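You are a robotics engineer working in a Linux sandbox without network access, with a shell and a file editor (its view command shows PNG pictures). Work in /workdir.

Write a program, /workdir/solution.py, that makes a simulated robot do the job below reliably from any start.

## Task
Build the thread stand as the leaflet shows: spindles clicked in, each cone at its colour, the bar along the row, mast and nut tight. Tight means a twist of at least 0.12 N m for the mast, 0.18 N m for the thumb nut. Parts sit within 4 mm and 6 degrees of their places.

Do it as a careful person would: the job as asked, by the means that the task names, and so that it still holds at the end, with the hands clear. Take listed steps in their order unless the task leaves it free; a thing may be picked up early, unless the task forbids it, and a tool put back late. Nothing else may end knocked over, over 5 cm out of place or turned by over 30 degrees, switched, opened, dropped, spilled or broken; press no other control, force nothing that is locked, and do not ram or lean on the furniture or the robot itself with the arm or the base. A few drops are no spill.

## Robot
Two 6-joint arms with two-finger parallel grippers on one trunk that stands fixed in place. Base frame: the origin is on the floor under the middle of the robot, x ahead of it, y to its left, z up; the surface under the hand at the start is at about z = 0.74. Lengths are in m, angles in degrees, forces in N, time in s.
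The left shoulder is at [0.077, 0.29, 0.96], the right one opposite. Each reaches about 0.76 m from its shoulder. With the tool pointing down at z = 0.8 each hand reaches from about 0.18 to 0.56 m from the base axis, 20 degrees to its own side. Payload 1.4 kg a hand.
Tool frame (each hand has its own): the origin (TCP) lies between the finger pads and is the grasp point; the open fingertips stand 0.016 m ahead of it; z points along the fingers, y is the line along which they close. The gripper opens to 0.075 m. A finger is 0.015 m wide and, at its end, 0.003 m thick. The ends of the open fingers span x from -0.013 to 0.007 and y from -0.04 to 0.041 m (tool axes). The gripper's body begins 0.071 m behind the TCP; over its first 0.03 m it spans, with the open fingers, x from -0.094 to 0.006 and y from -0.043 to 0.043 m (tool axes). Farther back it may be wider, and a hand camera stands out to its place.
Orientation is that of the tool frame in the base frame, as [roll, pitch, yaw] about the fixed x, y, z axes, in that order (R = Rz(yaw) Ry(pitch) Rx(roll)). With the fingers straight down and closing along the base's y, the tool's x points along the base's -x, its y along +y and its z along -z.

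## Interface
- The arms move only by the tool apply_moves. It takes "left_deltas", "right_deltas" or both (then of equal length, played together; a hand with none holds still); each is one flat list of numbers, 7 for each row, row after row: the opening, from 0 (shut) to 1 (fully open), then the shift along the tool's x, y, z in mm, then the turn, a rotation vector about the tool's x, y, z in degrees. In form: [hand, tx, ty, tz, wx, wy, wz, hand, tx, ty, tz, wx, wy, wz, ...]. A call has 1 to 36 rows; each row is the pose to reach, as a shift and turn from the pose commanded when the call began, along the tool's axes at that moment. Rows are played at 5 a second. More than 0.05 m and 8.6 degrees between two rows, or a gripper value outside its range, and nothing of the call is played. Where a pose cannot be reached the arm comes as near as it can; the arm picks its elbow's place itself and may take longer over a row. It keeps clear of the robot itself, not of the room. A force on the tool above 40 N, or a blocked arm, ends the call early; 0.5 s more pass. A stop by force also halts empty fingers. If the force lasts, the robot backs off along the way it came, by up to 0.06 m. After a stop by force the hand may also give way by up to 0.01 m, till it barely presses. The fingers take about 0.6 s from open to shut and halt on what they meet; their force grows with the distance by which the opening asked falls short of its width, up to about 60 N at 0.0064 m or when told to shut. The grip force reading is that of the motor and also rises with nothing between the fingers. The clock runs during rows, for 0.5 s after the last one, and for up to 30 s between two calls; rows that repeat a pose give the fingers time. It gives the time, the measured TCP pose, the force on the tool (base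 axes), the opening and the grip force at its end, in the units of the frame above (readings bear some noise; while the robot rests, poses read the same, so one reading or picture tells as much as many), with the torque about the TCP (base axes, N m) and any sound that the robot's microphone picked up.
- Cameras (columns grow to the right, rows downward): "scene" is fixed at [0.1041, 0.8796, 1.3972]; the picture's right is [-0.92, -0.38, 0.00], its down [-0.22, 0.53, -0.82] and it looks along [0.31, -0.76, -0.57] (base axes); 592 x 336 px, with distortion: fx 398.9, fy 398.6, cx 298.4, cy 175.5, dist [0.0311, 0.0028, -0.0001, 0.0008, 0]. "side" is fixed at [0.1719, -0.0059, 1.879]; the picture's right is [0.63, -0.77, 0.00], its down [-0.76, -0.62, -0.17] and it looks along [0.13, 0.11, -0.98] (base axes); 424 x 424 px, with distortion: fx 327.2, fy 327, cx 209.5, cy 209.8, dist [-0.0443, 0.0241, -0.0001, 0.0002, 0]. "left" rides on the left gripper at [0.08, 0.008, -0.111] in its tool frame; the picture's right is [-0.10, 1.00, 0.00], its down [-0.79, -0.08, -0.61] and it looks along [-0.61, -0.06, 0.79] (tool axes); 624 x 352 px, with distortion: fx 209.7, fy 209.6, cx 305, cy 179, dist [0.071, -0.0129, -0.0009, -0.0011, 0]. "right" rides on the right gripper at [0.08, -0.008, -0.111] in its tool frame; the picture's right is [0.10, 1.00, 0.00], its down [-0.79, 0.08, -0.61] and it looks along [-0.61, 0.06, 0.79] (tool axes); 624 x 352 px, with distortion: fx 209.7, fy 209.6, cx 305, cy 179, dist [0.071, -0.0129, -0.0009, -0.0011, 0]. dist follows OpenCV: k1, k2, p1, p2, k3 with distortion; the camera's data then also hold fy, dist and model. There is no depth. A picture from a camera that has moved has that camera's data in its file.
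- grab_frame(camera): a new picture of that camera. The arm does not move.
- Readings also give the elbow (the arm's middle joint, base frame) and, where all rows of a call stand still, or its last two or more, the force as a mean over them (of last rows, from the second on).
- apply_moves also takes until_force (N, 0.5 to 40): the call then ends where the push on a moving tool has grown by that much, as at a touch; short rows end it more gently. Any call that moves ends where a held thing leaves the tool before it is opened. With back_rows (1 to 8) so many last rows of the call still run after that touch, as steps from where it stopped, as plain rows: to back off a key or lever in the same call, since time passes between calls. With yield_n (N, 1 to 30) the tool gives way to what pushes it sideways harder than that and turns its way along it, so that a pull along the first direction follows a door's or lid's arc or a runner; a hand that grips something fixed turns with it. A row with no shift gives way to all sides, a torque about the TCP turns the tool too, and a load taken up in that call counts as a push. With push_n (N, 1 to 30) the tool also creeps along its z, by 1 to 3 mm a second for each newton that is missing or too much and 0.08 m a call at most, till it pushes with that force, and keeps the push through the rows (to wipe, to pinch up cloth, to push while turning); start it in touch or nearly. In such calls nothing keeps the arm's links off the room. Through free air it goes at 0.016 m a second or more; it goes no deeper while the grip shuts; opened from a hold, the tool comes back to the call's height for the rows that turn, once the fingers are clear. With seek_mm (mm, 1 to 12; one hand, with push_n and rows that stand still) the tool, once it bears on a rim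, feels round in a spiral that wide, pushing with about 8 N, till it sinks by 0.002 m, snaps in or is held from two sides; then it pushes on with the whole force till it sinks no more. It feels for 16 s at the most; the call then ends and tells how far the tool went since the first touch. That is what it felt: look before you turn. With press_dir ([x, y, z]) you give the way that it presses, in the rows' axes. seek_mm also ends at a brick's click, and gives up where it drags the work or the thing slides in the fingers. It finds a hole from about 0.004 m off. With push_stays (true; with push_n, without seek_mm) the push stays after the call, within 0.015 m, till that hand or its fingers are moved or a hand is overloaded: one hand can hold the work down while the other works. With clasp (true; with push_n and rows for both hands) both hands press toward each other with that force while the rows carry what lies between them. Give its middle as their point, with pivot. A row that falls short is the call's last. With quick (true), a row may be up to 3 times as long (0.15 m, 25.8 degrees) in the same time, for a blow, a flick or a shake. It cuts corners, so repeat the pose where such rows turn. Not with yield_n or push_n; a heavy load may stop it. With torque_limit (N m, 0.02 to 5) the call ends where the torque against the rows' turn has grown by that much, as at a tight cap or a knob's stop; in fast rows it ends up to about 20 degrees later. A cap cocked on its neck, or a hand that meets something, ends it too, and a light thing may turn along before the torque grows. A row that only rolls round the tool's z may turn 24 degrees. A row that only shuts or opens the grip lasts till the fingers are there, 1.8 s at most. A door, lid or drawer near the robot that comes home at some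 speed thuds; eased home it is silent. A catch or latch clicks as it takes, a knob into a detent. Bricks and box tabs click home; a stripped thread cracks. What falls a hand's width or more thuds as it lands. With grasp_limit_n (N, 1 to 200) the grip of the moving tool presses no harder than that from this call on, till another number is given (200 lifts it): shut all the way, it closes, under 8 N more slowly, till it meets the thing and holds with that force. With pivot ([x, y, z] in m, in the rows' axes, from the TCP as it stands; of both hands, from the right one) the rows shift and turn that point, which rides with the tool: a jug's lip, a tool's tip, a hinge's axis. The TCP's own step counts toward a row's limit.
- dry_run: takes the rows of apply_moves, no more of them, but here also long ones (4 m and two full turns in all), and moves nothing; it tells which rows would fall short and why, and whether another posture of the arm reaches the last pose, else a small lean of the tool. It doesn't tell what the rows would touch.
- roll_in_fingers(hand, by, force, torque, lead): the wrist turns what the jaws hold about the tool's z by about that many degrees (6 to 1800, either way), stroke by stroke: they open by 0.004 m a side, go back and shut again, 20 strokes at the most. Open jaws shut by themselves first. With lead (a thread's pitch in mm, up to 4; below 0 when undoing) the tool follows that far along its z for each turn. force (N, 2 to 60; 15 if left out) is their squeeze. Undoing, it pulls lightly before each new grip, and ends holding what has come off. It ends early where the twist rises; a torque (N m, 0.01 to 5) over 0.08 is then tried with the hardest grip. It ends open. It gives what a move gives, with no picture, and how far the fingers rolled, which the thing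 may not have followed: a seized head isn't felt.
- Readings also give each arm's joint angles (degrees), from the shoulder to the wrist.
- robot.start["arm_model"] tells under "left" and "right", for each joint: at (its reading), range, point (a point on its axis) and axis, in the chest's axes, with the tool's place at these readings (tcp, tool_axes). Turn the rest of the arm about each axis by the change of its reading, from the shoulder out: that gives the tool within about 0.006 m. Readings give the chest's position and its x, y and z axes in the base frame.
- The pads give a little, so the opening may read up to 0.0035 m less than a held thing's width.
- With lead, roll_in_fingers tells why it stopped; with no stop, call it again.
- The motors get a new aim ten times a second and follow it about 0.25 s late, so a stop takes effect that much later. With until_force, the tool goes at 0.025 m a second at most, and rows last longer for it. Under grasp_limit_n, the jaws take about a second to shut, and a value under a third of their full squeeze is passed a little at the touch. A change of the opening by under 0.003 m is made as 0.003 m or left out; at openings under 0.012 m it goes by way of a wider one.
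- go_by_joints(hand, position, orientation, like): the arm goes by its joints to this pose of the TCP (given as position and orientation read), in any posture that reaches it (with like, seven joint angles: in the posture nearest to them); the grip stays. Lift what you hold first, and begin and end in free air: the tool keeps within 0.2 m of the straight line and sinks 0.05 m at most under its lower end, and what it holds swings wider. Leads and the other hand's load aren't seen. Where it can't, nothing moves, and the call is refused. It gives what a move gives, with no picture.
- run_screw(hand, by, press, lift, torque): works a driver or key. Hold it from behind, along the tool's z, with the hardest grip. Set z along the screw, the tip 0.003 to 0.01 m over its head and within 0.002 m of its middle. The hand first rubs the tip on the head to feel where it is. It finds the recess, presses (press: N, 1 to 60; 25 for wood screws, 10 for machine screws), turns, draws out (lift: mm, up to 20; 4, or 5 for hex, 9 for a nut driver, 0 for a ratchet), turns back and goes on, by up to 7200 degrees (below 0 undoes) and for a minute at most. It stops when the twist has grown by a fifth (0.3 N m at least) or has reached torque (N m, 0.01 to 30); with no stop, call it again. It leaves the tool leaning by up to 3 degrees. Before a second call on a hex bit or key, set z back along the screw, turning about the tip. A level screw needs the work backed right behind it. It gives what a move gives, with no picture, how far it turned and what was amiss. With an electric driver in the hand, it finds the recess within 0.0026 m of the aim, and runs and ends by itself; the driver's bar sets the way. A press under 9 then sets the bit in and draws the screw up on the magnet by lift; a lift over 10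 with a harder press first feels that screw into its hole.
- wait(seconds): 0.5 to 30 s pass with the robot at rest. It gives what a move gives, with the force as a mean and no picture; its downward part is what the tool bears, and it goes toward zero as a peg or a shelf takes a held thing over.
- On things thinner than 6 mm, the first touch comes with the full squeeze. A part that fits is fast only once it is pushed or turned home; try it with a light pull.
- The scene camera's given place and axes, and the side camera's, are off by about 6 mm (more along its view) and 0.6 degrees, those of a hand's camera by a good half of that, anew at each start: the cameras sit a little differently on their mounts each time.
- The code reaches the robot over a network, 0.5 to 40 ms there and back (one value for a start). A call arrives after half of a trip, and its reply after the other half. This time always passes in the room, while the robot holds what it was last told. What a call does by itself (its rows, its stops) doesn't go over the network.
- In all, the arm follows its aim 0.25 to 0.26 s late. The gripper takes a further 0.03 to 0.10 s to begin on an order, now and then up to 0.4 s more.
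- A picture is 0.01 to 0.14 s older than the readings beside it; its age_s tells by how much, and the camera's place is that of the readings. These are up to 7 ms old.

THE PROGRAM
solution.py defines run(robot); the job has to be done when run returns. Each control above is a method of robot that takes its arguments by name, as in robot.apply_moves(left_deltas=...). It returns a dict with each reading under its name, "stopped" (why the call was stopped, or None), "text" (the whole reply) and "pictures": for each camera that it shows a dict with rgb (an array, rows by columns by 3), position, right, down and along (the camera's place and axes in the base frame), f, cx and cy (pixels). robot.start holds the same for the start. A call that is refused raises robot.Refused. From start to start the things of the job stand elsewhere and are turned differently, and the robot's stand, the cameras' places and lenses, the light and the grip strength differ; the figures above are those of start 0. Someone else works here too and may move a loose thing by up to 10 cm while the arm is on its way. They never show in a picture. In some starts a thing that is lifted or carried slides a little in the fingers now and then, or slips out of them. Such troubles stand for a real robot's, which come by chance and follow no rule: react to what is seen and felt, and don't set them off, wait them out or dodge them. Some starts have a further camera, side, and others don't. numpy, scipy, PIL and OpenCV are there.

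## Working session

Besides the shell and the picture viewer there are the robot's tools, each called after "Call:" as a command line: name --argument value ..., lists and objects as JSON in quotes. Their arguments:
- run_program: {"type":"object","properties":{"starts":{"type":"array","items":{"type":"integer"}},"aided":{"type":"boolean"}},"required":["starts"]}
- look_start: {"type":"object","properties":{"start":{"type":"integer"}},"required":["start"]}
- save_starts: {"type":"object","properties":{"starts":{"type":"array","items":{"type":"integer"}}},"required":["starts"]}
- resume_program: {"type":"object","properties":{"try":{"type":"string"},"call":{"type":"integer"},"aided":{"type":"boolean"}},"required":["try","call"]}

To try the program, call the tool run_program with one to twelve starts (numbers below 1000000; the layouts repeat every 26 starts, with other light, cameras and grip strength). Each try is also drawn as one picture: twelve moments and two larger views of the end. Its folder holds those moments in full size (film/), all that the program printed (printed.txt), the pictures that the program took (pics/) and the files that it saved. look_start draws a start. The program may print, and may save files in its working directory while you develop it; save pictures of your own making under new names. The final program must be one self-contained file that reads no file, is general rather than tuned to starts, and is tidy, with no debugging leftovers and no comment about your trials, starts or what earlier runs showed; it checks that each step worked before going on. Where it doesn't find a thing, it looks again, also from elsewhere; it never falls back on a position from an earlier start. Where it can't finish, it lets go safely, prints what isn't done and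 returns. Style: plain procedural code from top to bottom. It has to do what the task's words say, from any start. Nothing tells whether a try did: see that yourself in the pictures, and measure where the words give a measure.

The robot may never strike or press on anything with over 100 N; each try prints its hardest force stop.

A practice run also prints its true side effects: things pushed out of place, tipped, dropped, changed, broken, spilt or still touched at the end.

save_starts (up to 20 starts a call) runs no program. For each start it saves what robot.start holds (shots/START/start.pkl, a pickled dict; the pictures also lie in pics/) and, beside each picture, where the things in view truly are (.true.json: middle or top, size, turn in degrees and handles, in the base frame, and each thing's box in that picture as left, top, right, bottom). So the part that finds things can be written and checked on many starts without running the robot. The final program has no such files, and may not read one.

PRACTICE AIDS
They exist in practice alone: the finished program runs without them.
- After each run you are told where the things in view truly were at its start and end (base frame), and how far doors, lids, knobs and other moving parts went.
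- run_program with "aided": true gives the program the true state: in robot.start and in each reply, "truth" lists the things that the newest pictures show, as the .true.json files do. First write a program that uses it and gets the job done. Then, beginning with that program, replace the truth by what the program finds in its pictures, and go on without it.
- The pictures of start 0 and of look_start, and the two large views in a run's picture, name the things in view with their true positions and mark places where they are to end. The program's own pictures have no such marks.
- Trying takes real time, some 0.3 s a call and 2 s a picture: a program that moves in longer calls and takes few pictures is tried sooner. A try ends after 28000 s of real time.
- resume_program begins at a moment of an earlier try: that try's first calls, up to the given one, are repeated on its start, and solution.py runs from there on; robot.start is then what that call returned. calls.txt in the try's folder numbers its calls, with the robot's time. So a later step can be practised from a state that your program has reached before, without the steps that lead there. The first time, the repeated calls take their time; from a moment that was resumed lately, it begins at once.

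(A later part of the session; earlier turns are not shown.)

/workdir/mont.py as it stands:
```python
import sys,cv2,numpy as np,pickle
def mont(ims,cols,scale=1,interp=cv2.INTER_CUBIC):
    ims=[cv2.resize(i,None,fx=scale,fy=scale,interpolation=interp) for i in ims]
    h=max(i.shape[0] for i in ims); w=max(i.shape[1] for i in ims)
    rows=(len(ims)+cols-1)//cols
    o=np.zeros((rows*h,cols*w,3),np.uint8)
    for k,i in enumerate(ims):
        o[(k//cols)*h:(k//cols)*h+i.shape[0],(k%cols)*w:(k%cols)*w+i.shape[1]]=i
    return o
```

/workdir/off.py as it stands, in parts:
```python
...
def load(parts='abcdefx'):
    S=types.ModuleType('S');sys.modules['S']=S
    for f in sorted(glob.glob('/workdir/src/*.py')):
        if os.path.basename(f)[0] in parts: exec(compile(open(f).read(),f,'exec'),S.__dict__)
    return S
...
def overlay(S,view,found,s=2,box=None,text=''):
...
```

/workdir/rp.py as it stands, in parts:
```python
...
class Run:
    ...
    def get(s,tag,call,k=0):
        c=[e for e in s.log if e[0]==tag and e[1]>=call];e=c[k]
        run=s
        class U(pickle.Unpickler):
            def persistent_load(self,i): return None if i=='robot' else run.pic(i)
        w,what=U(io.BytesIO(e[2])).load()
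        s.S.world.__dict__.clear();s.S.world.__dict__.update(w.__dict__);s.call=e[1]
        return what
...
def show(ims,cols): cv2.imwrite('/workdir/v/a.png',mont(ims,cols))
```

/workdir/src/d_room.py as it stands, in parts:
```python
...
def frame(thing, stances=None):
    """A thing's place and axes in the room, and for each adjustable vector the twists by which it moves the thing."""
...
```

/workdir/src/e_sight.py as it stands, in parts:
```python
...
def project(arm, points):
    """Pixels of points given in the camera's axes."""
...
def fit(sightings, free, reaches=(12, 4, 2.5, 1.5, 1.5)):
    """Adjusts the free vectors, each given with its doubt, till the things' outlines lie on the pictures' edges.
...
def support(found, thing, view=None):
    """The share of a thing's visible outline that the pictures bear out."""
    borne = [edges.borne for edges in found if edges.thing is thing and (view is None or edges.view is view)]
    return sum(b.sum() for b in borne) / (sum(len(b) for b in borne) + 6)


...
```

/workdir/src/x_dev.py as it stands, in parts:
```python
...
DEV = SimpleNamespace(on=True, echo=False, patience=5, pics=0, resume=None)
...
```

```bash
cd /workdir; ls runs | tail -30; for d in runs/046_*; do echo == $d; grep -E "PRINT" $d/log.txt | cut -c1-150; tail -1 $d/log.txt | cut -c1-100; done
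```

```text
041_start12
041_start19
041_start8
042_start1
042_start19
042_start2
042_start4
043_start1
043_start11
043_start13
043_start14
043_start16
043_start19
043_start2
043_start4
044_start14
044_start2
045_start14
046_start1
046_start11
046_start12
046_start13
046_start14
046_start15
046_start19
046_start2
046_start21
046_start23
046_start3
046_start8
== runs/046_start1
 743 1648.9 PRINT setback: stopped in row 12 (left hand): the held thing left the tool; the commanded pose is now the measured one
1006 2213.2 PRINT setback: the nut is not seen in the fingers
1035 2287.2 PRINT setback: stopped in row 27 (right hand): the held thing left the tool; the commanded pose is now the measured one
1066 2367.2 PRINT setback: the nut is not where it was
1103 2458.1 PRINT setback: the nut is not where it was
1135 2536.5 PRINT setback: no nut is in sight
1169 2625.1 PRINT setback: the nut is not where it was
1169 2625.1 cpu 270.60126492
== runs/046_start11
1186 2525.0 PRINT the thread stand is built
1186 2525.0 cpu 222.615421837
== runs/046_start12
 410  914.3 PRINT setback: the dish is not where it was
 453 1020.4 PRINT setback: the dish is not where it was
 500 1133.2 PRINT setback: the dish is not where it was
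 550 1257.2 PRINT setback: the dish is not where it was
 594 1365.8 PRINT setback: the dish is not where it was
 637 1472.6 PRINT setback: the dish is not where it was
 637 1472.6 cpu 161.220348058
== runs/046_start13
 863 1899.9 PRINT setback: stopped in row 12 (left hand): the force on the tool passed its limit at 40 N (the readings are from after the stop); the c
1369 2856.9 PRINT setback: the nut does not get tight
1473 3098.8 PRINT the thread stand is built
1473 3098.8 cpu 237.817692036
== runs/046_start14
 637 1328.2 PRINT setback: the adapter is not where it was
 813 1700.4 PRINT setback: no adapter is in sight
1302 2808.8 PRINT the thread stand is built
1302 2808.8 cpu 262.275755357
== runs/046_start15
 266  615.2 PRINT setback: the spindle cannot be lined up
 484 1025.8 PRINT setback: stopped in row 18 (left hand): the held thing left the tool; the commanded pose is now the measured one
 956 2035.9 PRINT setback: stopped in row 11 (left hand): the held thing left the tool; the commanded pose is now the measured one
1137 2454.4 PRINT setback: stopped in row 6 (right hand): the held thing left the tool; the commanded pose is now the measured one
1325 2765.5 PRINT setback: the nut cannot be lined up
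1703 3434.1 PRINT the thread stand is built
1703 3434.1 cpu 304.681336714
== runs/046_start19
 357  813.6 PRINT setback: stopped in row 20 (left hand): the held thing left the tool; the commanded pose is now the measured one
 395  895.5 PRINT setback: no spindle is in sight
 419  958.6 PRINT setback: no spindle is in sight
 447 1026.7 PRINT setback: no spindle is in sight
 473 1091.9 PRINT setback: no spindle is in sight
 508 1181.6 PRINT setback: no spindle is in sight
 508 1181.6 cpu 117.247217564
== runs/046_start2
 803 1636.0 PRINT setback: the adapter cannot be lined up
 834 1689.4 PRINT setback: stopped in row 3 (left hand): the held thing left the tool; the commanded pose is now the measured one
 971 2020.8 PRINT setback: no adapter is in sight
1003 2095.1 PRINT setback: no adapter is in sight
1029 2160.7 PRINT setback: no adapter is in sight
1053 2219.5 PRINT setback: no adapter is in sight
1081 2291.4 PRINT setback: no adapter is in sight
1109 2362.6 PRINT setback: no adapter is in sight
1109 2362.6 cpu 222.626961387
== runs/046_start21
 951 1893.4 PRINT setback: stopped in row 10 (left hand): the held thing left the tool; the commanded pose is now the measured one
1099 2224.5 PRINT setback: no cone is in sight
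1129 2297.6 PRINT setback: no cone is in sight
1160 2379.8 PRINT setback: no cone is in sight
1189 2456.3 PRINT setback: no cone is in sight
1221 2534.8 PRINT setback: no cone is in sight
1252 2611.4 PRINT setback: no cone is in sight
1252 2611.4 cpu 248.401447324
== runs/046_start23
1013 2182.1 PRINT setback: the nut cannot be lined up
1188 2587.8 PRINT the thread stand is built
1188 2587.8 cpu 225.634143844
== runs/046_start3
1029 2115.2 PRINT setback: the cone is not where it was
1067 2210.0 PRINT setback: the cone is not where it was
1104 2300.8 PRINT setback: the cone is not where it was
1142 2391.7 PRINT setback: the cone is not where it was
1185 2495.6 PRINT setback: the cone is not where it was
1225 2588.7 PRINT setback: the cone is not where it was
1225 2588.7 cpu 243.25408226
== runs/046_start8
 796 1714.3 PRINT setback: the left arm finds no free way
 946 2100.7 PRINT setback: the cone is not where it was
 986 2199.6 PRINT setback: the cone is not where it was
1029 2299.7 PRINT setback: the cone is not where it was
1064 2383.9 PRINT setback: the cone is not where it was
1099 2471.0 PRINT setback: the cone is not where it was
1134 2557.3 PRINT setback: the cone is not where it was
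1134 2557.3 cpu 283.61910671
```

```bash
cd /workdir; cat rp.py; cat w1.py; cat build.py; cat p1.py; cat t5.py; cat lg.sh; cat u16.py; cat u20.py
```

```text
"replay of snapshots"
import sys,pickle,io,glob,os,numpy as np,cv2
from off import *
def many(p):
    out=[];f=open(p,'rb')
    while True:
        try:out.append(pickle.load(f))
        except EOFError:return out
class Run:
    def __init__(s,name,S=None):
        s.dir='/workdir/runs/'+name;s.S=S or load('abcdefghijx');s.S.DEV.on=False
        s.log=many(s.dir+'/log.pkl')
        if isinstance(s.log[0],list):s.log=s.log[0]
        s.files=sorted((f for f in glob.glob(s.dir+'/pics/*.png') if not os.path.basename(f).startswith('000')),key=lambda f:int(os.path.basename(f).split('_')[0]))
        s.cache={}
        s.start=None
    def pic(s,i):
        if i not in s.cache:s.cache[i]=cv2.imread(s.files[i])[...,::-1].copy()
        return s.cache[i]
    def get(s,tag,call,k=0):
        c=[e for e in s.log if e[0]==tag and e[1]>=call];e=c[k]
        run=s
        class U(pickle.Unpickler):
            def persistent_load(self,i): return None if i=='robot' else run.pic(i)
        w,what=U(io.BytesIO(e[2])).load()
        s.S.world.__dict__.clear();s.S.world.__dict__.update(w.__dict__);s.call=e[1]
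        return what
    def calls(s,tag,a=0,b=1e9): return [e[1] for e in s.log if e[0]==tag and a<=e[1]<=b]
def around(S,view,found,point,half=(60,60),s=4,text=''):
    eye,axes,_=S.frame(view.arm.camera,view.stances);u=S.project(view.arm,(point-eye)@axes)
    H,W=view.rgb.shape[:2];x,y=W-1-u[0],H-1-u[1]
    x=int(np.clip(x-half[0],0,W-2*half[0]));y=int(np.clip(y-half[1],0,H-2*half[1]))
    return overlay(S,view,found,s,(x,y,2*half[0],2*half[1]),text)
def show(ims,cols): cv2.imwrite('/workdir/v/a.png',mont(ims,cols))
from rp import *
import time
S=None
for n,k in [('043_start16',2)]:
    R=Run(n,S);S=R.S;L=[];S.say=lambda *a:L.append(a)
    cs=R.calls('stock')
    views,=R.get('stock',cs[k]);t=time.time();S.take_stock(views)
    w=S.world
    print(n,cs[k],'%.1fs'%(time.time()-t),' '.join('%s:%s'%(a[1][:3],a[4].replace('score ','').replace(' borne ','/')) for a in L if len(a)==5),[ (x.kind,round(x.place[2],3)) for x in w.things if x.kind in('bar','rest')],'edge',np.round([S.inside_table(np.array(p)) for p in ([0.3,0.],[0.4,0.5],[0.4,-0.5])],3))
import sys,glob,os,re
mode=sys.argv[1]
files=sorted(glob.glob('/workdir/src/*.py'))
if mode=='final':
    src=''.join(open(f).read() for f in files if 'x_dev' not in f)
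    src=''.join(l for l in src.splitlines(True) if not l.rstrip().endswith('# DEV'))
else:
    src=''.join(open(f).read() for f in files)
    if len(sys.argv)>2: src+=open(sys.argv[2]).read()
    else: src+='\nmain = run\n'
    src+='''

def run(robot):
    try: main(robot)
    except BaseException: say(traceback.format_exc()); raise
    finally: flush()
'''
compile(src,'solution.py','exec')
open('/workdir/solution.py','w').write(src);print(len(src.splitlines()),'lines')
import re
def sub(f,a,b,n=1):
    p='/workdir/src/'+f;s=open(p).read()
    assert s.count(a)>=1,(f,a)
    assert n!=1 or s.count(a)==1,(f,a,s.count(a))
    open(p,'w').write(s.replace(a,b))
def func(f,name,new):
    p='/workdir/src/'+f;s=open(p).read()
    m=re.search(r'^def %s\(.*?(?=\n\n\n|\n*\Z)'%name,s,re.S|re.M);assert m,(f,name)
    if new is None: s=s[:m.start()].rstrip('\n')+s[m.end():]
    else: s=s[:m.start()]+new.strip('\n')+s[m.end():]
    open(p,'w').write(s)
from off import *
import time,fake
from lay import truth
S=load('abcdefghx');S.DEV.on=False;S.TEXT=[];S.say=lambda *a:S.TEXT.append(' '.join(map(str,a)));w=S.world;D=S.DEG
def layout(s):
    init(S,pickle.load(open(f'shots/{s}/start.pkl','rb')));T=truth(s);sp=[]
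    for t in T:
        n=t['name'];p=[*t['centre'][:2],0.74];R=S.turn(t['yaw']*D*S.UP)
        if 'base' in n:w.base=S.make_thing('base',p,R);w.things.append(w.base)
        elif 'bar' in n:w.things+=[S.make_thing('bar',np.add(p,[0,0,.014]),R),S.make_thing('rest',p,R)]
        elif 'spindle' in n:sp.append((p,R))
        elif 'thread cone' in n:w.things.append(S.make_thing('cone',p,colour=n.split()[0]))
        else:w.things.append(S.make_thing(n.split()[1],p))
    p,R=max(sp,key=lambda x:x[0][1]);rack=S.make_thing('rack',p+R@[.09,0,0],R);w.things.append(rack)
    w.things+=[S.make_thing('mast' if k==2 else 'spindle',[k*.045,0,.01],parent=rack) for k in range(-2,3)]
    w.things.append(S.make_thing('nut',p+R@[.17,.07,0]))
    S.play=None
if __name__=='__main__':
  for s in eval(sys.argv[1]):
    layout(s);t=time.time();out=''
    for kind in('mast','spindle','dish','adapter','cone','bar','nut'):
        out+=' '+kind[:3]
        if kind=='cone':
            bar=S.things_of('bar')[0];r=S.plan_bar_ahead(bar)
            if r:g,spot=r;S.put(bar,spot.place,spot.R);out+=' [bar %s%.0f L%.0f to %s %.0f]'%(g.arm.name[0],g.pitch/D,g.draw*1000,spot.place[:2],S.yaw_of(spot.R)/D)
        for k in range(9):
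            if not S.open_seats(kind):break
            if all(S.is_placed(p) for p in S.things_of(kind)):break
            try:part,g,seat,spot=S.plan_next(kind)
            except S.Setback as e:out+=' FAIL';break
            out+=' %s%.0f'%(g.arm.name[0],g.pitch/D)+('L%.0f'%(g.draw*1000) if g.lean else '')
            if spot is not None:S.put(part,spot.place,spot.R);out+='*';continue
            out+='/%.0f'%float(S.TEXT[-1].split()[-1])
            S.put(part,S.on_base(seat,S.PARTS[kind].seat),w.base.R,w.base)
    print(s,out,round(time.time()-t),flush=True)
#!/bin/bash
# lg.sh run from to [keep]
if [ -z "$4" ]; then grep -v "score\|in rack\|calibrated\|borne" runs/$1/log.txt; else cat runs/$1/log.txt; fi | awk -v a=$2 -v b=$3 '$1>=a && $1<=b' | sed 's/  */ /g; s/\[ /[/g' | cut -c1-170
from rp import *
# the survey pictures round a place
R=Run(sys.argv[1]);S=R.S
views,=R.get('stock',int(sys.argv[2]));p=np.array(eval(sys.argv[3]));ims=[]
for v in views:
    eye,axes,_=S.frame(v.arm.camera,v.stances);c=(p-eye)@axes;u=S.project(v.arm,c)
    if c[2]>0.05 and 10<u[0]<614 and 10<u[1]<342: ims.append((np.linalg.norm(c),around(S,v,[],p,(50,40),3,'%s %.2f'%(v.arm.name,np.linalg.norm(c)))))
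ims.sort(key=lambda e:e[0]);print(len(views),len(ims))
show([i for _,i in ims[:8]],4)
from rp import *
S=load('abcdefghijx');S.DEV.on=False;ims=[]
for n,c in eval(sys.argv[1]):
    R=Run(n,S);sg,free,reaches=R.get('fit',c);t=sg[-1][1][-1];t.place=t.place-t.R[:,2]*.002;found=S.fit(sg,free,reaches)
    for v,_ in sg[-2:]:
        ims.append(around(S,v,found,S.place_of(t)-[0,0,.02],(100,70),3,'%d %.2f'%(R.call,S.support(found,t,v))))
    print(reaches,[(x.kind,(x.slack[:3]*1e3).round(1),(x.slack[3:]/S.DEG).round(1)) for x in sg[-1][1]],sg[-1][0].stances[sg[-1][0].arm.name].play/S.DEG)
show(ims,2)
```

```bash
cd /workdir; ./lg.sh 046_start21 925 1100 1 | head -90; ls runs/046_start21; cat off.py
```

```text
 925 1833.5 steered 7 [0.05 0.06] gap 7.0 [-0.08 0.11 0.24 0.03 -0.15 -0.08]
 927 1833.5 borne base 0.77/0.00 dish 0.89/0.38 spindle 0.57/0.77 adapter 0.82/0.76
 927 1833.5 way [-1.77 -0.64 -7.03] miss 0.72 askew [-0.09 -0.65] hold [0.53 0.13 -0.25] [0.23 1.24 -0.01]
 928 1836.2 dip [-0.98 0.82 -1.95] [0.1 0.7 -0.1]
 931 1839.3 borne base 0.91/0.00 dish 0.88/0.38 spindle 0.49/0.68 adapter 0.82/0.72
 931 1839.3 DIPPED adapter [-0.3 0. ] [0.32 -0.63 15.02] [1. 0.1 -0.6]
 935 1852.0 lowered to 82.0 [0.15 -0.47 0.22] [-0.3 0.1 0.6]
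 936 1854.5 lowered to 64.3 [0.61 0.29 0.4 ] [-0.5 -0.8 -1. ]
 937 1857.3 lowered to 46.5 [0.67 0.35 0.6 ] [-0.8 0.1 0.3]
 940 1863.7 borne base 0.79 dish 0.81 spindle 0.54 adapter 0.81
 940 1863.7 SEATED adapter [0.19 -0.07 -0.58] [-0.5 -0.08 0.09] borne 0.81 []
 940 1863.7 plan cone [266.02 340.16 740. ] -0.056 cost 1.7
 940 1863.7 TAKE cone orange left pitch 5 lean 0 draw 0 yaw 31
 942 1877.3 borne cone 0.93
 942 1877.3 at hover [-2.08 -0.55 1.69]
 944 1880.1 borne cone 0.92
 944 1880.1 at 30 [-0.49 1.34 0.44]
 946 1883.1 borne cone 0.89
 946 1883.1 at 0 [0.99 0.08 -0.34] [1.05 1.45 -0.02]
 949 1889.1 borne cone 0.72
 949 1889.1 borne cone 0.71
 949 1889.1 held 0.053 [-0.27 0.03 0.4 ] [0.31 -0.16 -0.01]
 949 1889.1 ASSEMBLE cone -0.056 yaw 35 cost 0.8
 950 1892.7 !! heard: thud | stopped in row 10 (left hand): the held thing left the tool; the commanded pose is now the measured one
 951 1893.4 PRINT setback: stopped in row 10 (left hand): the held thing left the tool; the commanded pose is now the measured one
 952 1894.8 !! heard: thud
 983 1965.4 rack None [553.97 -3.74 740. ] score 0.79 borne 0.97
 983 1965.4 bar None [275.18 90.54 754. ] score 0.88 borne 0.95
 983 1965.4 cone yellow [449.67 409.51 740. ] score 0.82 borne 0.92
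 983 1965.4 cone teal [344.84 551.21 740. ] score 0.79 borne 0.45
 983 1965.4 cone purple [263.56 451.16 740. ] score 0.76 borne 0.73
 983 1965.4 nut None [550.53 -185.79 740. ] score 0.77 borne 0.83
 983 1965.4 mast in rack []
 983 1965.4 spindle in rack []
 983 1965.4 plan cone [344.84 551.21 740. ] 0.056 cost 1.8
 983 1965.4 TAKE cone teal left pitch 10 lean 0 draw 0 yaw 41
 985 1985.1 borne cone 0.76
 985 1985.1 at hover [0.99 -3.67 0.87]
 987 1987.8 borne cone 0.63
 987 1987.8 at 30 [0.12 2.53 0.94]
 992 1995.4 borne cone 0.44
 992 1995.4 at 0 [-0.18 -0.08 -1.99] [1. 2.07 -1.5 ]
 997 2001.6 borne cone 0.48
 997 2001.6 at 0 [-0.77 -0.28 -0.22] [0.91 2.42 -1.71]
1000 2007.6 borne cone 0.52
1000 2007.6 borne cone 0.54
1000 2007.6 held 0.0527 [-0.65 -0.04 1.04] [0.33 -0.56 0.02]
1000 2007.6 ASSEMBLE cone 0.056 yaw -61 cost 1.5
1004 2029.0 watcher [-267.69 -154.55 82.82] merit 4.4 83
1006 2029.0 borne base 0.90/0.62 dish 0.81/0.59 adapter 0.68/0.78 spindle 0.00/0.56 cone 0.65/0.60
1006 2029.0 borne base 0.90/0.62 dish 0.81/0.59 adapter 0.68/0.78 spindle 0.00/0.56 cone 0.65/0.60
1006 2029.0 way [1.06 -1.93 -46.42] miss 12.06 askew [-0.56 -0.61] hold [-1.17 0.04 0.76] [0.36 -0.37 0. ]
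1009 2033.7 borne base 0.91/0.54 dish 0.82/0.60 adapter 0.62/0.58 spindle 0.00/0.24 cone 0.69/0.67
1009 2033.7 way [0.02 2.26 -6.52] miss 2.14 askew [-0.18 -0.4 ] hold [-1.08 -0.04 0.57] [0.32 -0.25 0.01]
1012 2038.6 steered 3 [0.67 0.34] gap 6.7 [-0.08 0.03 0.24 0.03 -0.21 0.01]
1014 2038.6 borne base 0.91/0.54 dish 0.81/0.60 adapter 0.62/0.55 spindle 0.00/0.24 cone 0.67/0.67
1014 2038.6 way [-1.19 0.77 -6.8 ] miss 0.78 askew [-0.53 -0.18] hold [-1.06 -0.06 0.5 ] [0.32 -0.18 0.01]
1015 2041.3 dip [-1.84 -0.04 -2.6 ] [0.8 0.2 -1.5]
1018 2044.0 borne base 0.91/0.54 dish 0.81/0.59 adapter 0.00/0.52 spindle 0.00/0.00 cone 0.65/0.52
1018 2044.0 DIPPED cone [-0.3 0. ] [1.32 -0.57 12.31] [-1.4 0.4 -1.6]
1021 2055.4 lowered to 56.5 [-0.8 2.21 -2.12] [0.4 -0.4 -1.6]
1022 2058.2 lowered to 34.0 [0.15 0.3 0.56] [-0.1 -0.6 -0.5]
1025 2064.5 borne base 0.91 dish 0.79 adapter 0.00 spindle 0.00 cone 0.90
1025 2064.5 SEATED cone [-0.38 0.14 -3.52] [-0.24 -0.27 0.21] borne 0.90 []
1025 2064.5 plan cone [449.67 409.51 740. ] -0.14 cost 0.1
1025 2064.5 TAKE cone yellow left pitch 25 lean 0 draw 0 yaw 16
1027 2075.8 borne cone 0.92
1027 2075.8 at hover [1.61 -1.67 4.01]
1029 2078.8 borne cone 0.91
1029 2078.8 at 30 [0.13 0.12 2.68]
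1034 2086.5 borne cone 0.92
1034 2086.5 at 0 [0.84 1.59 1.87] [-0.57 1.22 -2.24]
1039 2092.7 borne cone 0.91
1039 2092.7 at 0 [0.32 0.18 0.87] [-0.27 1.55 -2.29]
1042 2098.7 borne cone 0.80
1042 2098.7 borne cone 0.81
1042 2098.7 held 0.0519 [-0.55 0.08 0.33] [0.21 -0.31 0. ]
1042 2098.7 ASSEMBLE cone -0.14 yaw -2 cost 0.1
1045 2111.8 watcher [80. -298.56 82.82] merit 4.4 61
1047 2111.8 borne base 0.76/0.30 dish 0.71/0.38 adapter 0.78/0.73 spindle 0.12/0.67 cone 0.72/0.76
1047 2111.8 borne base 0.76/0.30 dish 0.71/0.38 adapter 0.78/0.73 spindle 0.12/0.67 cone 0.72/0.78
1047 2111.8 way [1.28 0.72 -49.8 ] miss 12.96 askew [0.09 -0.99] hold [-0.05 0.11 0.09] [0.14 0.12 0.01]
1050 2116.7 borne base 0.76/0.30 dish 0.81/0.38 adapter 0.65/0.68 spindle 0.00/0.14 cone 0.77/0.64
1050 2116.7 way [2.46 -1.91 -7.14] miss 5.40 askew [-0.07 -1.03] hold [-0.03 0.08 0.06] [0.17 0.05 0.01]
1053 2118.7 borne base 0.73/0.30 dish 0.78/0.38 adapter 0.67/0.73 spindle 0.00/0.40 cone 0.77/0.67
1053 2118.7 way [-2.56 0.34 -10.61] miss 1.13 askew [-0.06 -0.17] hold [-0.09 0.07 0.12] [0.18 0.03 0. ]
1057 2125.2 steered 4 [0.55 0.56] gap 4.2 [-0.04 0.32 0.24 -0.12 -0.21 0.07]
1059 2125.2 borne base 0.74/0.30 dish 0.79/0.25 adapter 0.65/0.75 spindle 0.00/0.00 cone 0.75/0.64
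1059 2125.2 way [-0.84 0.35 -4.55] miss 0.88 askew [-0.18 -1.13] hold [-0.16 0.1 0.1 ] [0.12 -0.02 0.01]
1060 2127.9 dip [-2.4 -1.04 -3.72] [0.2 0.6 -1.9]
calls.txt
film
film.png
log.pkl
log.txt
moves.pkl
pics
printed.txt
solution.py
"offline helpers"
import sys,pickle,glob,numpy as np,cv2,types,os
from mont import mont
NS=types.SimpleNamespace
def load(parts='abcdefx'):
    S=types.ModuleType('S');sys.modules['S']=S
    for f in sorted(glob.glob('/workdir/src/*.py')):
        if os.path.basename(f)[0] in parts: exec(compile(open(f).read(),f,'exec'),S.__dict__)
    return S
def init(S,start):
    w=S.world;w.robot=NS(start=start);w.heard=[];w.random=np.random.default_rng(0);w.setbacks=0;w.table=np.array([[-1,0,0.25],[1,0,-0.9],[0,1,-0.6],[0,-1,-0.55]])
    w.arms=S.make_arm('left'),S.make_arm('right');w.trunk=S.make_thing('trunk',[0,0,S.TABLE]);w.things=[]
    for a in w.arms:S.mount_camera(a)
def oldviews(S,L):
    A={a.name:a for a in S.world.arms}
    return [NS(arm=A[d['cam']],rgb=d['pic']['rgb'],tag=t,truth=d.get('truth'),stances={n:NS(arm=A[n],q=d['q'][n],width=d['w'][n],play=np.zeros(6)) for n in A}) for t,d in L if 'pic' in d]
def overlay(S,view,found,s=2,box=None,text=''):
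    im=(S.image_of(view)*150).clip(0,255).astype('u1')[...,::-1];im=cv2.resize(im,None,fx=s,fy=s,interpolation=cv2.INTER_CUBIC)
    for e in found:
        if e.view is view:
            for u,b in zip(e.pixels,getattr(e,'borne',np.ones(len(e.pixels)))):cv2.circle(im,tuple(int(round((x+.5)*s-.5)) for x in u),1+(s>5),(0,255,0) if b>.4 else (0,0,255),-1)
    im=im[::-1,::-1]
    if box: x,y,w,h=[int(v*s) for v in box];im=im[y:y+h,x:x+w]
    im=im.copy();cv2.putText(im,text,(5,18),0,0.55,(0,255,255),2);return im
```

```bash
cd /workdir; cat runs/046_start21/printed.txt | tail -40; ls runs/046_start21/film
```

```text
00_0s.png
01_58s.png
02_148s.png
03_265s.png
04_415s.png
05_639s.png
06_881s.png
07_1147s.png
08_1415s.png
09_1760s.png
10_2187s.png
11_2611s.png
```

View /workdir/runs/046_start21/film.png

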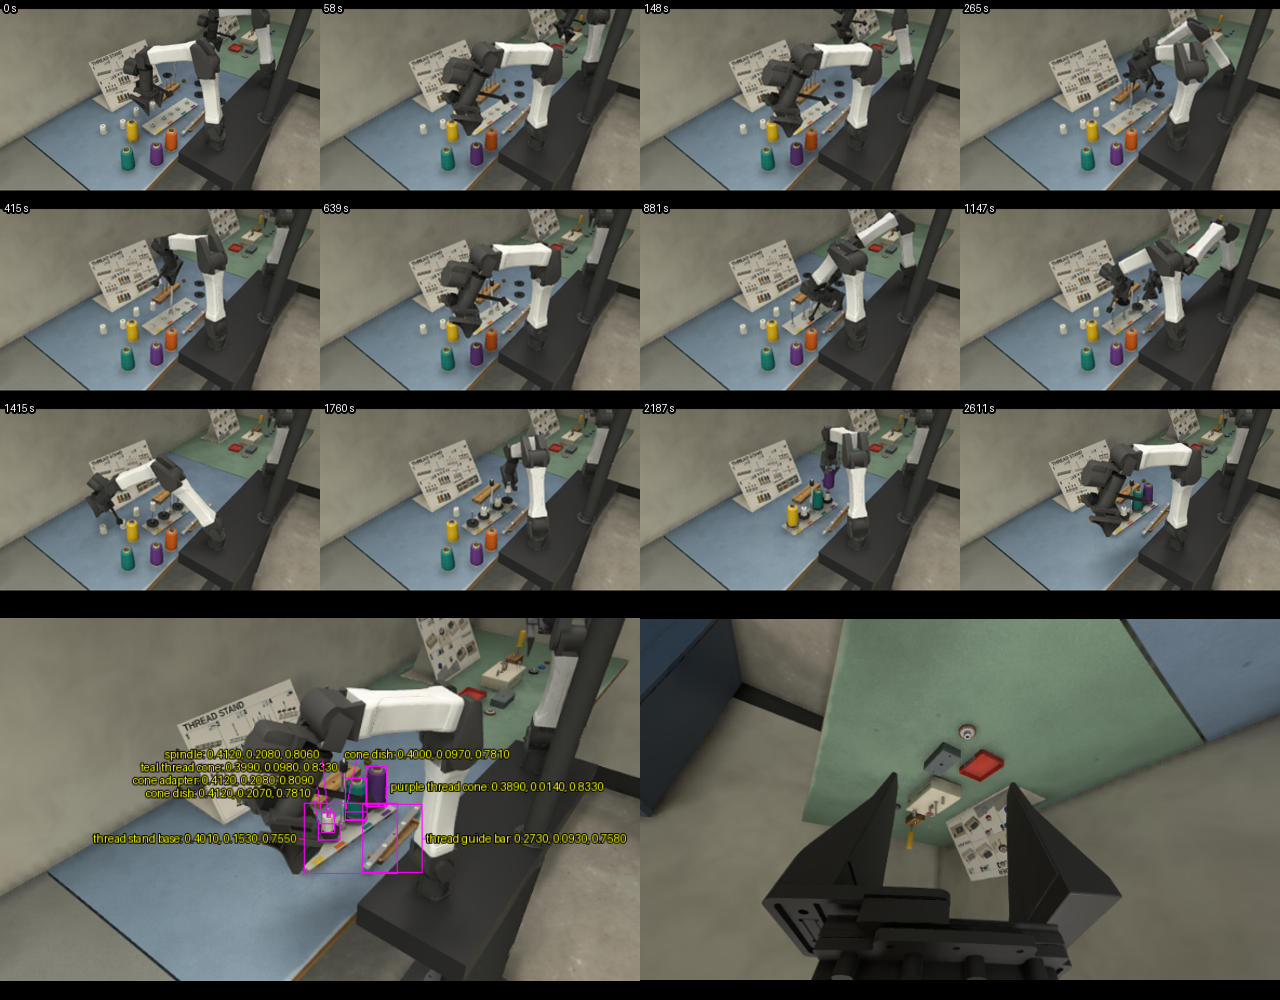

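```bash
cd /workdir; ./lg.sh 046_start3 1015 1070 1 | grep -v "score\|in rack" | head -40; echo; ./lg.sh 046_start8 770 800 1 | grep -v "score\|in rack" | head -30;  echo; ./lg.sh 046_start8 930 990 1 | grep -v "score\|in rack" | head -30; echo; ./lg.sh 046_start12 400 455 1 | grep -v "score\|in rack" | head -30; cat u14.py
```

```text
1015 2081.1 borne base 0.88/0.69 dish 0.83/0.62 adapter 0.60/0.52 spindle 0.00/0.00 cone 0.81/0.72
1015 2081.1 DIPPED cone [-0.3 0. ] [2.14 -1.11 13.09] [0.7 -0.5 -1.5]
1018 2092.6 lowered to 56.0 [-0.48 0.38 0.89] [-1.1 -0.2 -0.5]
1019 2095.5 lowered to 34.0 [-1.2 0.01 0.56] [-0.7 -1.1 -0.8]
1022 2101.8 borne base 0.91 dish 0.45 adapter 0.00 spindle 0.00 cone 0.92
1022 2101.8 SEATED cone [-0.04 -0.09 -0.19] [0.07 -0.86 -0.27] borne 0.92 []
1022 2101.8 plan cone [215.02 387.68 740. ] 0.14 cost 1.9
1022 2101.8 TAKE cone purple left pitch 20 lean 0 draw 0 yaw -21
1024 2107.8 borne cone 0.60
1024 2107.8 at hover [3.31 -1.53 0.28]
1026 2110.6 borne cone 0.47
1026 2110.6 at 30 [2.1 2.11 0.76]
1029 2115.2 borne cone 0.31
1029 2115.2 PRINT setback: the cone is not where it was
1060 2188.3 plan cone [214.28 386.83 740. ] 0.14 cost 2.5
1060 2188.3 TAKE cone purple left pitch 25 lean 0 draw 0 yaw -21
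1062 2202.5 borne cone 0.59
1062 2202.5 at hover [1.27 -2.58 -0.4 ]
1064 2205.3 borne cone 0.44
1064 2205.3 at 30 [0. 0.28 0.77]
1067 2210.0 borne cone 0.31
1067 2210.0 PRINT setback: the cone is not where it was

 771 1655.5 steered 9 [0.04 0.25] gap 5.1 [0. -0.04 0.12 0.17 0.2 0. ]
 773 1655.5 borne base 0.86/0.00 dish 0.89/0.00 spindle 0.39/0.47 adapter 0.60/0.63
 773 1655.5 way [-1.43 1.09 -3.71] miss 0.75 askew [0.01 -0.11] hold [1.18 0.17 -0.67] [-0.01 0.48 0.02]
 774 1658.0 dip [0.03 -0.08 -2.61] [0.1 -0.8 0.1]
 777 1661.2 borne base 0.87/0.00 dish 0.89/0.00 spindle 0.21/0.12 adapter 0.68/0.71
 777 1661.2 DIPPED adapter [-0.3 0. ] [-0.37 0.48 14.23] [1.2 0.4 0.1]
 781 1675.1 lowered to 82.7 [0.45 -0.47 0.26] [0.5 1. 0.1]
 782 1677.8 lowered to 64.6 [0.98 -0.19 0.6 ] [0. -0.3 0.1]
 783 1680.5 lowered to 46.5 [0.54 -1. 0.96] [0. 0.4 -1. ]
 786 1686.7 borne base 0.84 dish 0.86 spindle 0.47 adapter 0.71
 786 1686.7 SEATED adapter [-0.06 -0.17 -0.7 ] [-0.25 0.22 -0.05] borne 0.71 []
 786 1686.7 TAKE bar None left pitch 40 lean 13 draw 7 yaw -99
 788 1701.1 borne bar 0.45
 788 1701.1 at hover [1.43 3.89 -1.09]
 790 1704.3 borne bar 0.44
 790 1704.3 at 30 [0.2 -1.67 -0.61]
 793 1708.8 borne bar 0.36
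 793 1708.8 at 0 [-0.65 -0.23 -0.41] [1.23 -0.5 1.15]
 796 1714.3 borne bar 0.43
 796 1714.3 borne bar 0.43
 796 1714.3 held 0.0186 [0.96 0.07 1.21] [0.01 0.19 -0.41]
 796 1714.3 SET DOWN bar [480. 250. 740.]
 796 1714.3 PRINT setback: the left arm finds no free way

 930 2064.3 borne base 0.91/0.50 dish 0.39/0.40 adapter 0.53/0.23 spindle 0.00/0.00 cone 0.69/0.81
 930 2064.3 way [-1.52 1.42 -5.77] miss 0.46 askew [-0.09 -0.43] hold [-0.14 -0.01 0.23] [0.45 -0.09 0. ]
 931 2066.9 dip [-1.27 0.3 -2.6 ] [-0.4 0.5 -0.9]
 934 2069.7 borne base 0.88/0.50 dish 0.70/0.40 adapter 0.50/0.20 spindle 0.00/0.00 cone 0.68/0.81
 934 2069.7 DIPPED cone [-0.3 0. ] [3.83 -1.75 13.64] [0.6 0.3 -2. ]
 938 2082.6 lowered to 55.7 [-2.25 1.26 -1.11] [0.3 -0.6 -1.3]
 939 2085.3 lowered to 34.0 [-1.47 -0.09 1.07] [-0.2 0.4 1.5]
 942 2091.5 borne base 0.87 dish 0.00 adapter 0.00 spindle 0.00 cone 0.82
 942 2091.5 SEATED cone [-0.08 -0.13 -0.59] [0.43 -0.68 0.23] borne 0.82 []
 942 2091.5 plan cone [222.6 383.54 740. ] 0.14 cost 5.0
 942 2091.5 TAKE cone purple left pitch 30 lean 0 draw 0 yaw -23
 944 2097.9 borne cone 0.54
 944 2097.9 at hover [1.63 0.42 1.66]
 946 2100.7 borne cone 0.33
 946 2100.7 PRINT setback: the cone is not where it was
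 982 2183.6 plan cone [222.64 381.29 740. ] 0.14 cost 5.2
 982 2183.6 TAKE cone purple left pitch 30 lean 0 draw 0 yaw -23
 984 2196.9 borne cone 0.58
 984 2196.9 at hover [0.46 -2.09 0.74]
 986 2199.6 borne cone 0.34
 986 2199.6 PRINT setback: the cone is not where it was

 400 885.6 lowered to 54.6 [0.43 -0.21 1.07] [-0.5 -0.5 -0.7]
 401 888.6 lowered to 32.0 [0.99 0.47 1.9 ] [-0.4 -0.1 0. ]
 404 895.4 borne base 0.89 spindle 0.66 dish 0.65
 404 895.4 SEATED dish [-0.02 0.11 0.92] [0.12 0.05 0.02] borne 0.65 []
 404 895.4 plan dish [188.21 -278.24 740. ] -0.056 cost 5.1
 404 895.4 TAKE dish None right pitch -25 lean 0 draw 0 yaw -10
 406 907.3 borne dish 0.81
 406 907.3 at hover [-0.12 0.21 0.72]
 408 911.1 borne dish 0.72
 408 911.1 at 30 [-1.12 -0.93 1.51]
 410 914.3 borne dish 0.14
 410 914.3 PRINT setback: the dish is not where it was
 447 996.1 plan dish [188.14 -277.31 740. ] -0.056 cost 5.1
 447 996.1 TAKE dish None right pitch -25 lean 0 draw 0 yaw -10
 449 1013.4 borne dish 0.81
 449 1013.4 at hover [-1.84 0.83 1. ]
 451 1017.2 borne dish 0.66
 451 1017.2 at 30 [-2.59 -1.22 0.85]
 453 1020.4 borne dish 0.27
 453 1020.4 PRINT setback: the dish is not where it was
from rp import *
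R=Run(sys.argv[1]);S=R.S
for c in eval(sys.argv[2]):
    sg,free,reaches=R.get('fit',c);found=S.fit(sg,free,reaches)
    t=sg[-1][1][-1]
    print(R.call,t.kind,t.slack[:3]*1e3,[(len(e.pixels),e.plain,round(S.support(found,t,e.view),2)) for e in found if e.thing is t])
```

```bash
cd /workdir; cat > u21.py <<'E'
from rp import *
S=load('abcdefghijx');S.DEV.on=False;ims=[]
for n,c in eval(sys.argv[1]):
    R=Run(n,S);sg,free,reaches=R.get('fit',c);t=sg[-1][1][-1];found=S.fit(sg,free,reaches)
    v=sg[-1][0]
    ims.append(overlay(S,v,found,1,None,'%s %d %.2f'%(n,R.call,S.support(found,t,v))))
show(ims,2)
E
export OMP_NUM_THREADS=1 OPENBLAS_NUM_THREADS=1; python3 u21.py "[('046_start3',1026),('046_start3',1029),('046_start8',944),('046_start8',946),('046_start12',408),('046_start12',410)]"
```

```text
(no output)
```

View /workdir/v/a.png

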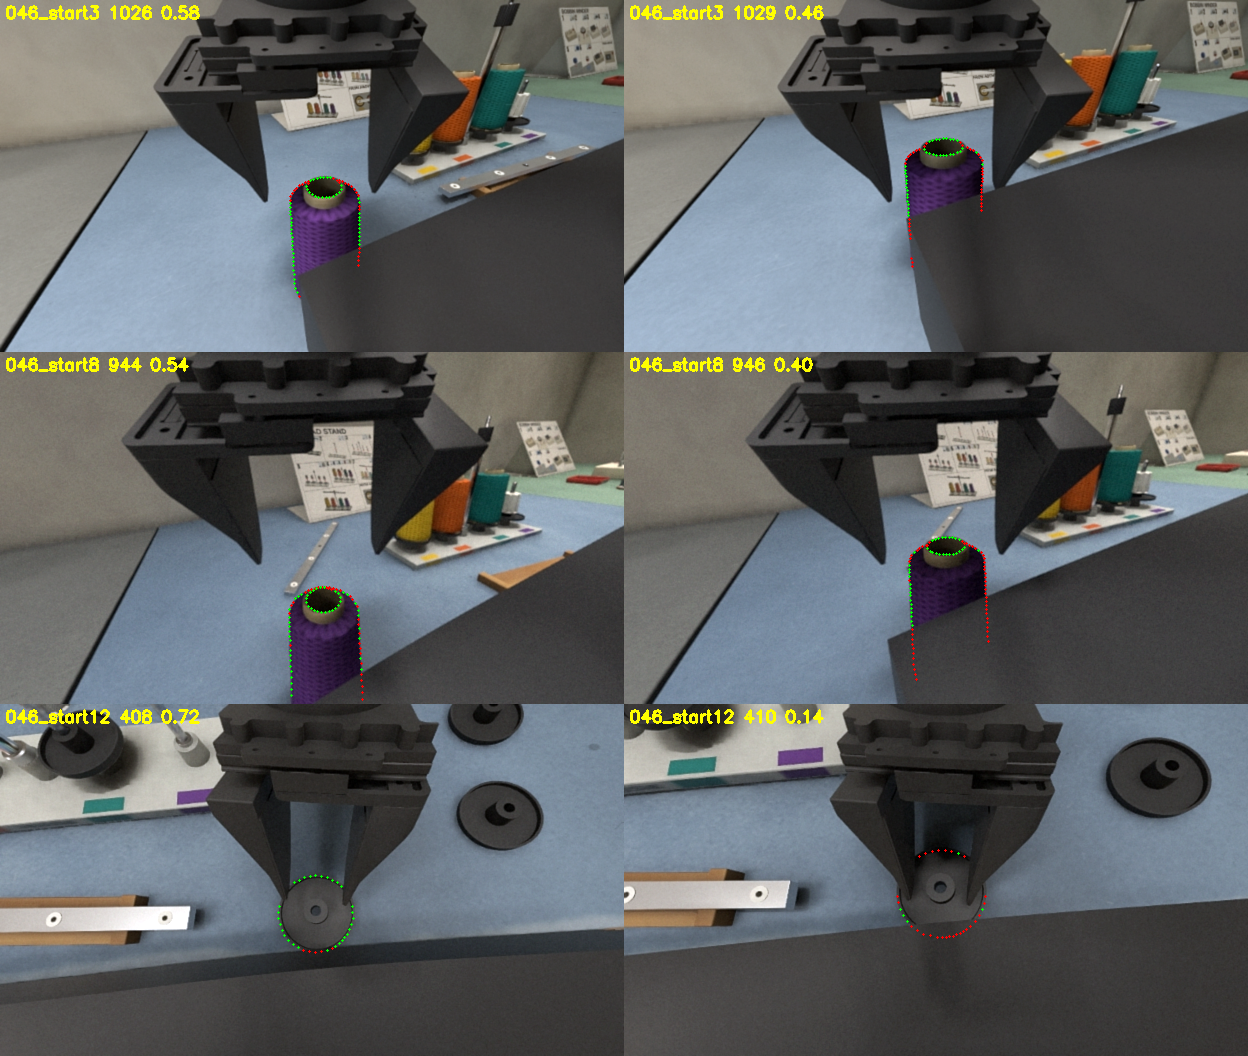

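```bash
cd /workdir; cat > u22.py <<'E'
from rp import *
S=load('abcdefghijx');S.DEV.on=False;ims=[]
X,Y,Z0,Z1=eval(sys.argv[2])
for n,c in eval(sys.argv[1]):
    R=Run(n,S);sg,free,reaches=R.get('fit',c);t=sg[-1][1][-1];found=S.fit(sg,free,reaches)
    v=sg[-1][0];eye,axes,_=S.frame(v.arm.camera,v.stances)
    im=overlay(S,v,found,1,None,'%s %d %s'%(n,R.call,(eye*1000).round()))
    P=[np.linspace(a,b,200) for z in (Z0,Z1) for a,b in (((X,-Y,z),(X,Y,z)),((X,Y,z),(-100,Y,z)),((X,-Y,z),(-100,-Y,z)))]
    for k,p in enumerate(P):
        c=(p*1e-3+[0,0,.74]-eye)@axes;u=S.project(v.arm,c[c[:,2]>.03])
        for x,y in u: cv2.circle(im,(int(623-x),int(351-y)),1,(255,255,0) if k>2 else (255,0,255),-1)
    ims.append(im)
show(ims,2)
E
export OMP_NUM_THREADS=1 OPENBLAS_NUM_THREADS=1; python3 u22.py "[('046_start3',1026),('046_start3',1029),('046_start8',944),('046_start8',946),('046_start12',408),('046_start12',410)]" "150,430,54,114"
```

```text
(no output)
```

View /workdir/v/a.png

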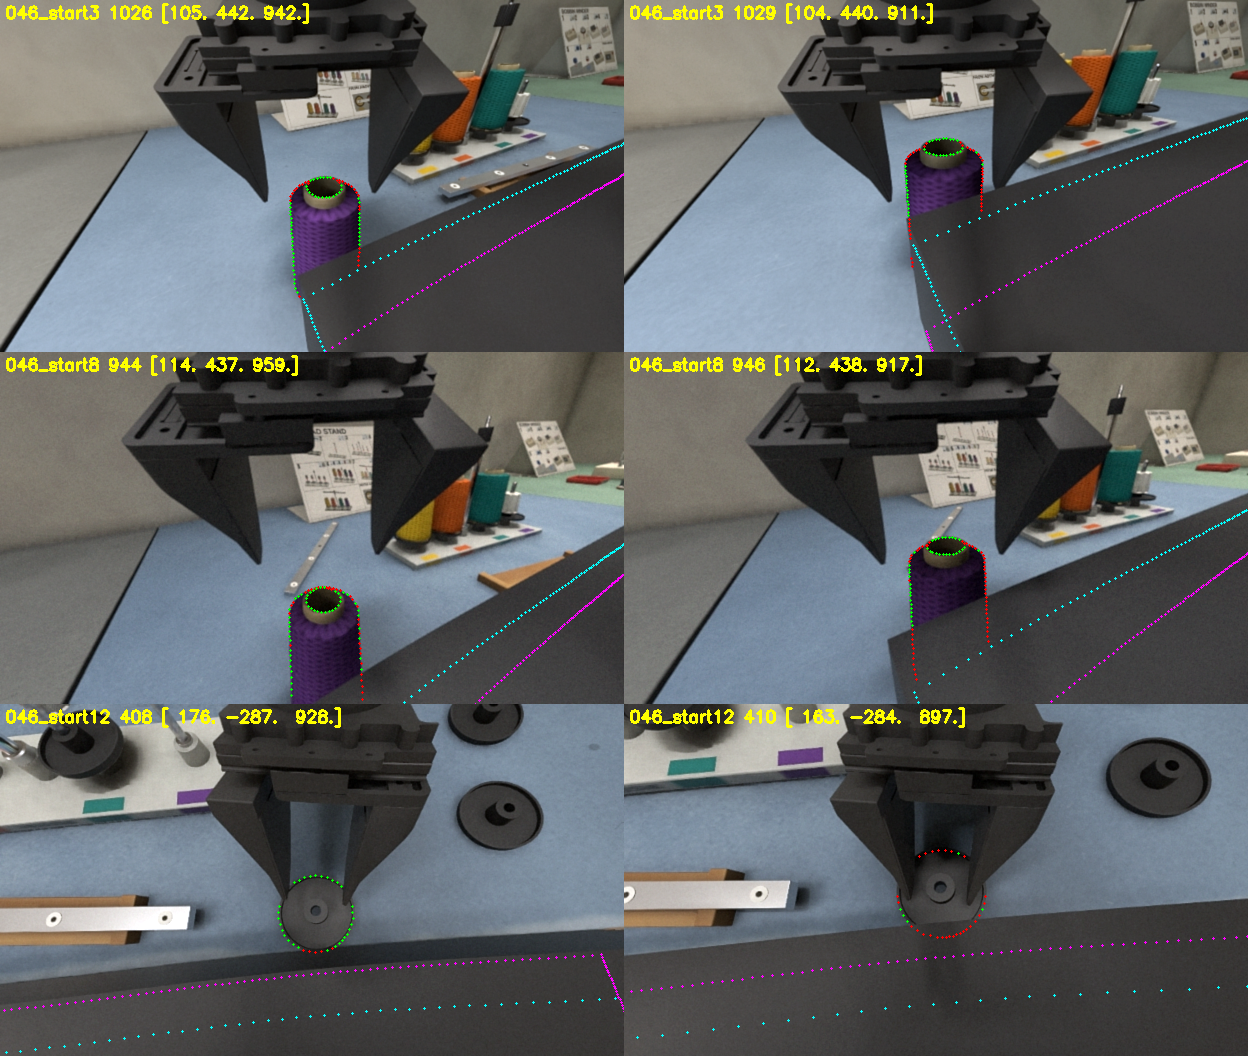

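```bash
cd /workdir; export OMP_NUM_THREADS=1 OPENBLAS_NUM_THREADS=1; python3 u22.py "[('046_start3',1026),('046_start3',1029),('046_start8',944),('046_start8',946),('046_start12',408),('046_start12',410),('046_start12',406),('046_start21',942)]" "161,430,54,114"; grep -n "trunk\|beam" old/src_046/*.py | head
```

```text
old/src_046/d_room.py:47:    'trunk': [block(-100, 150, -430, 430, 54, 114), block(-100, 150, -170, 170, 0, 54), block(-90, 30, -40, 40, 0, 1200),
old/src_046/d_room.py:175:    gaps = np.minimum(gaps, gaps_to(world.trunk, centres, radii + 4 * MM))
old/src_046/d_room.py:181:    guarded = gaps_to(world.trunk, p[:, None] + GUARD_BEADS[:, :3] @ np.swapaxes(R, 1, 2), GUARD_BEADS[:, 3])
old/src_046/j_run.py:95:    world.trunk, world.base = make_thing('trunk', [0, 0, TABLE]), None
```

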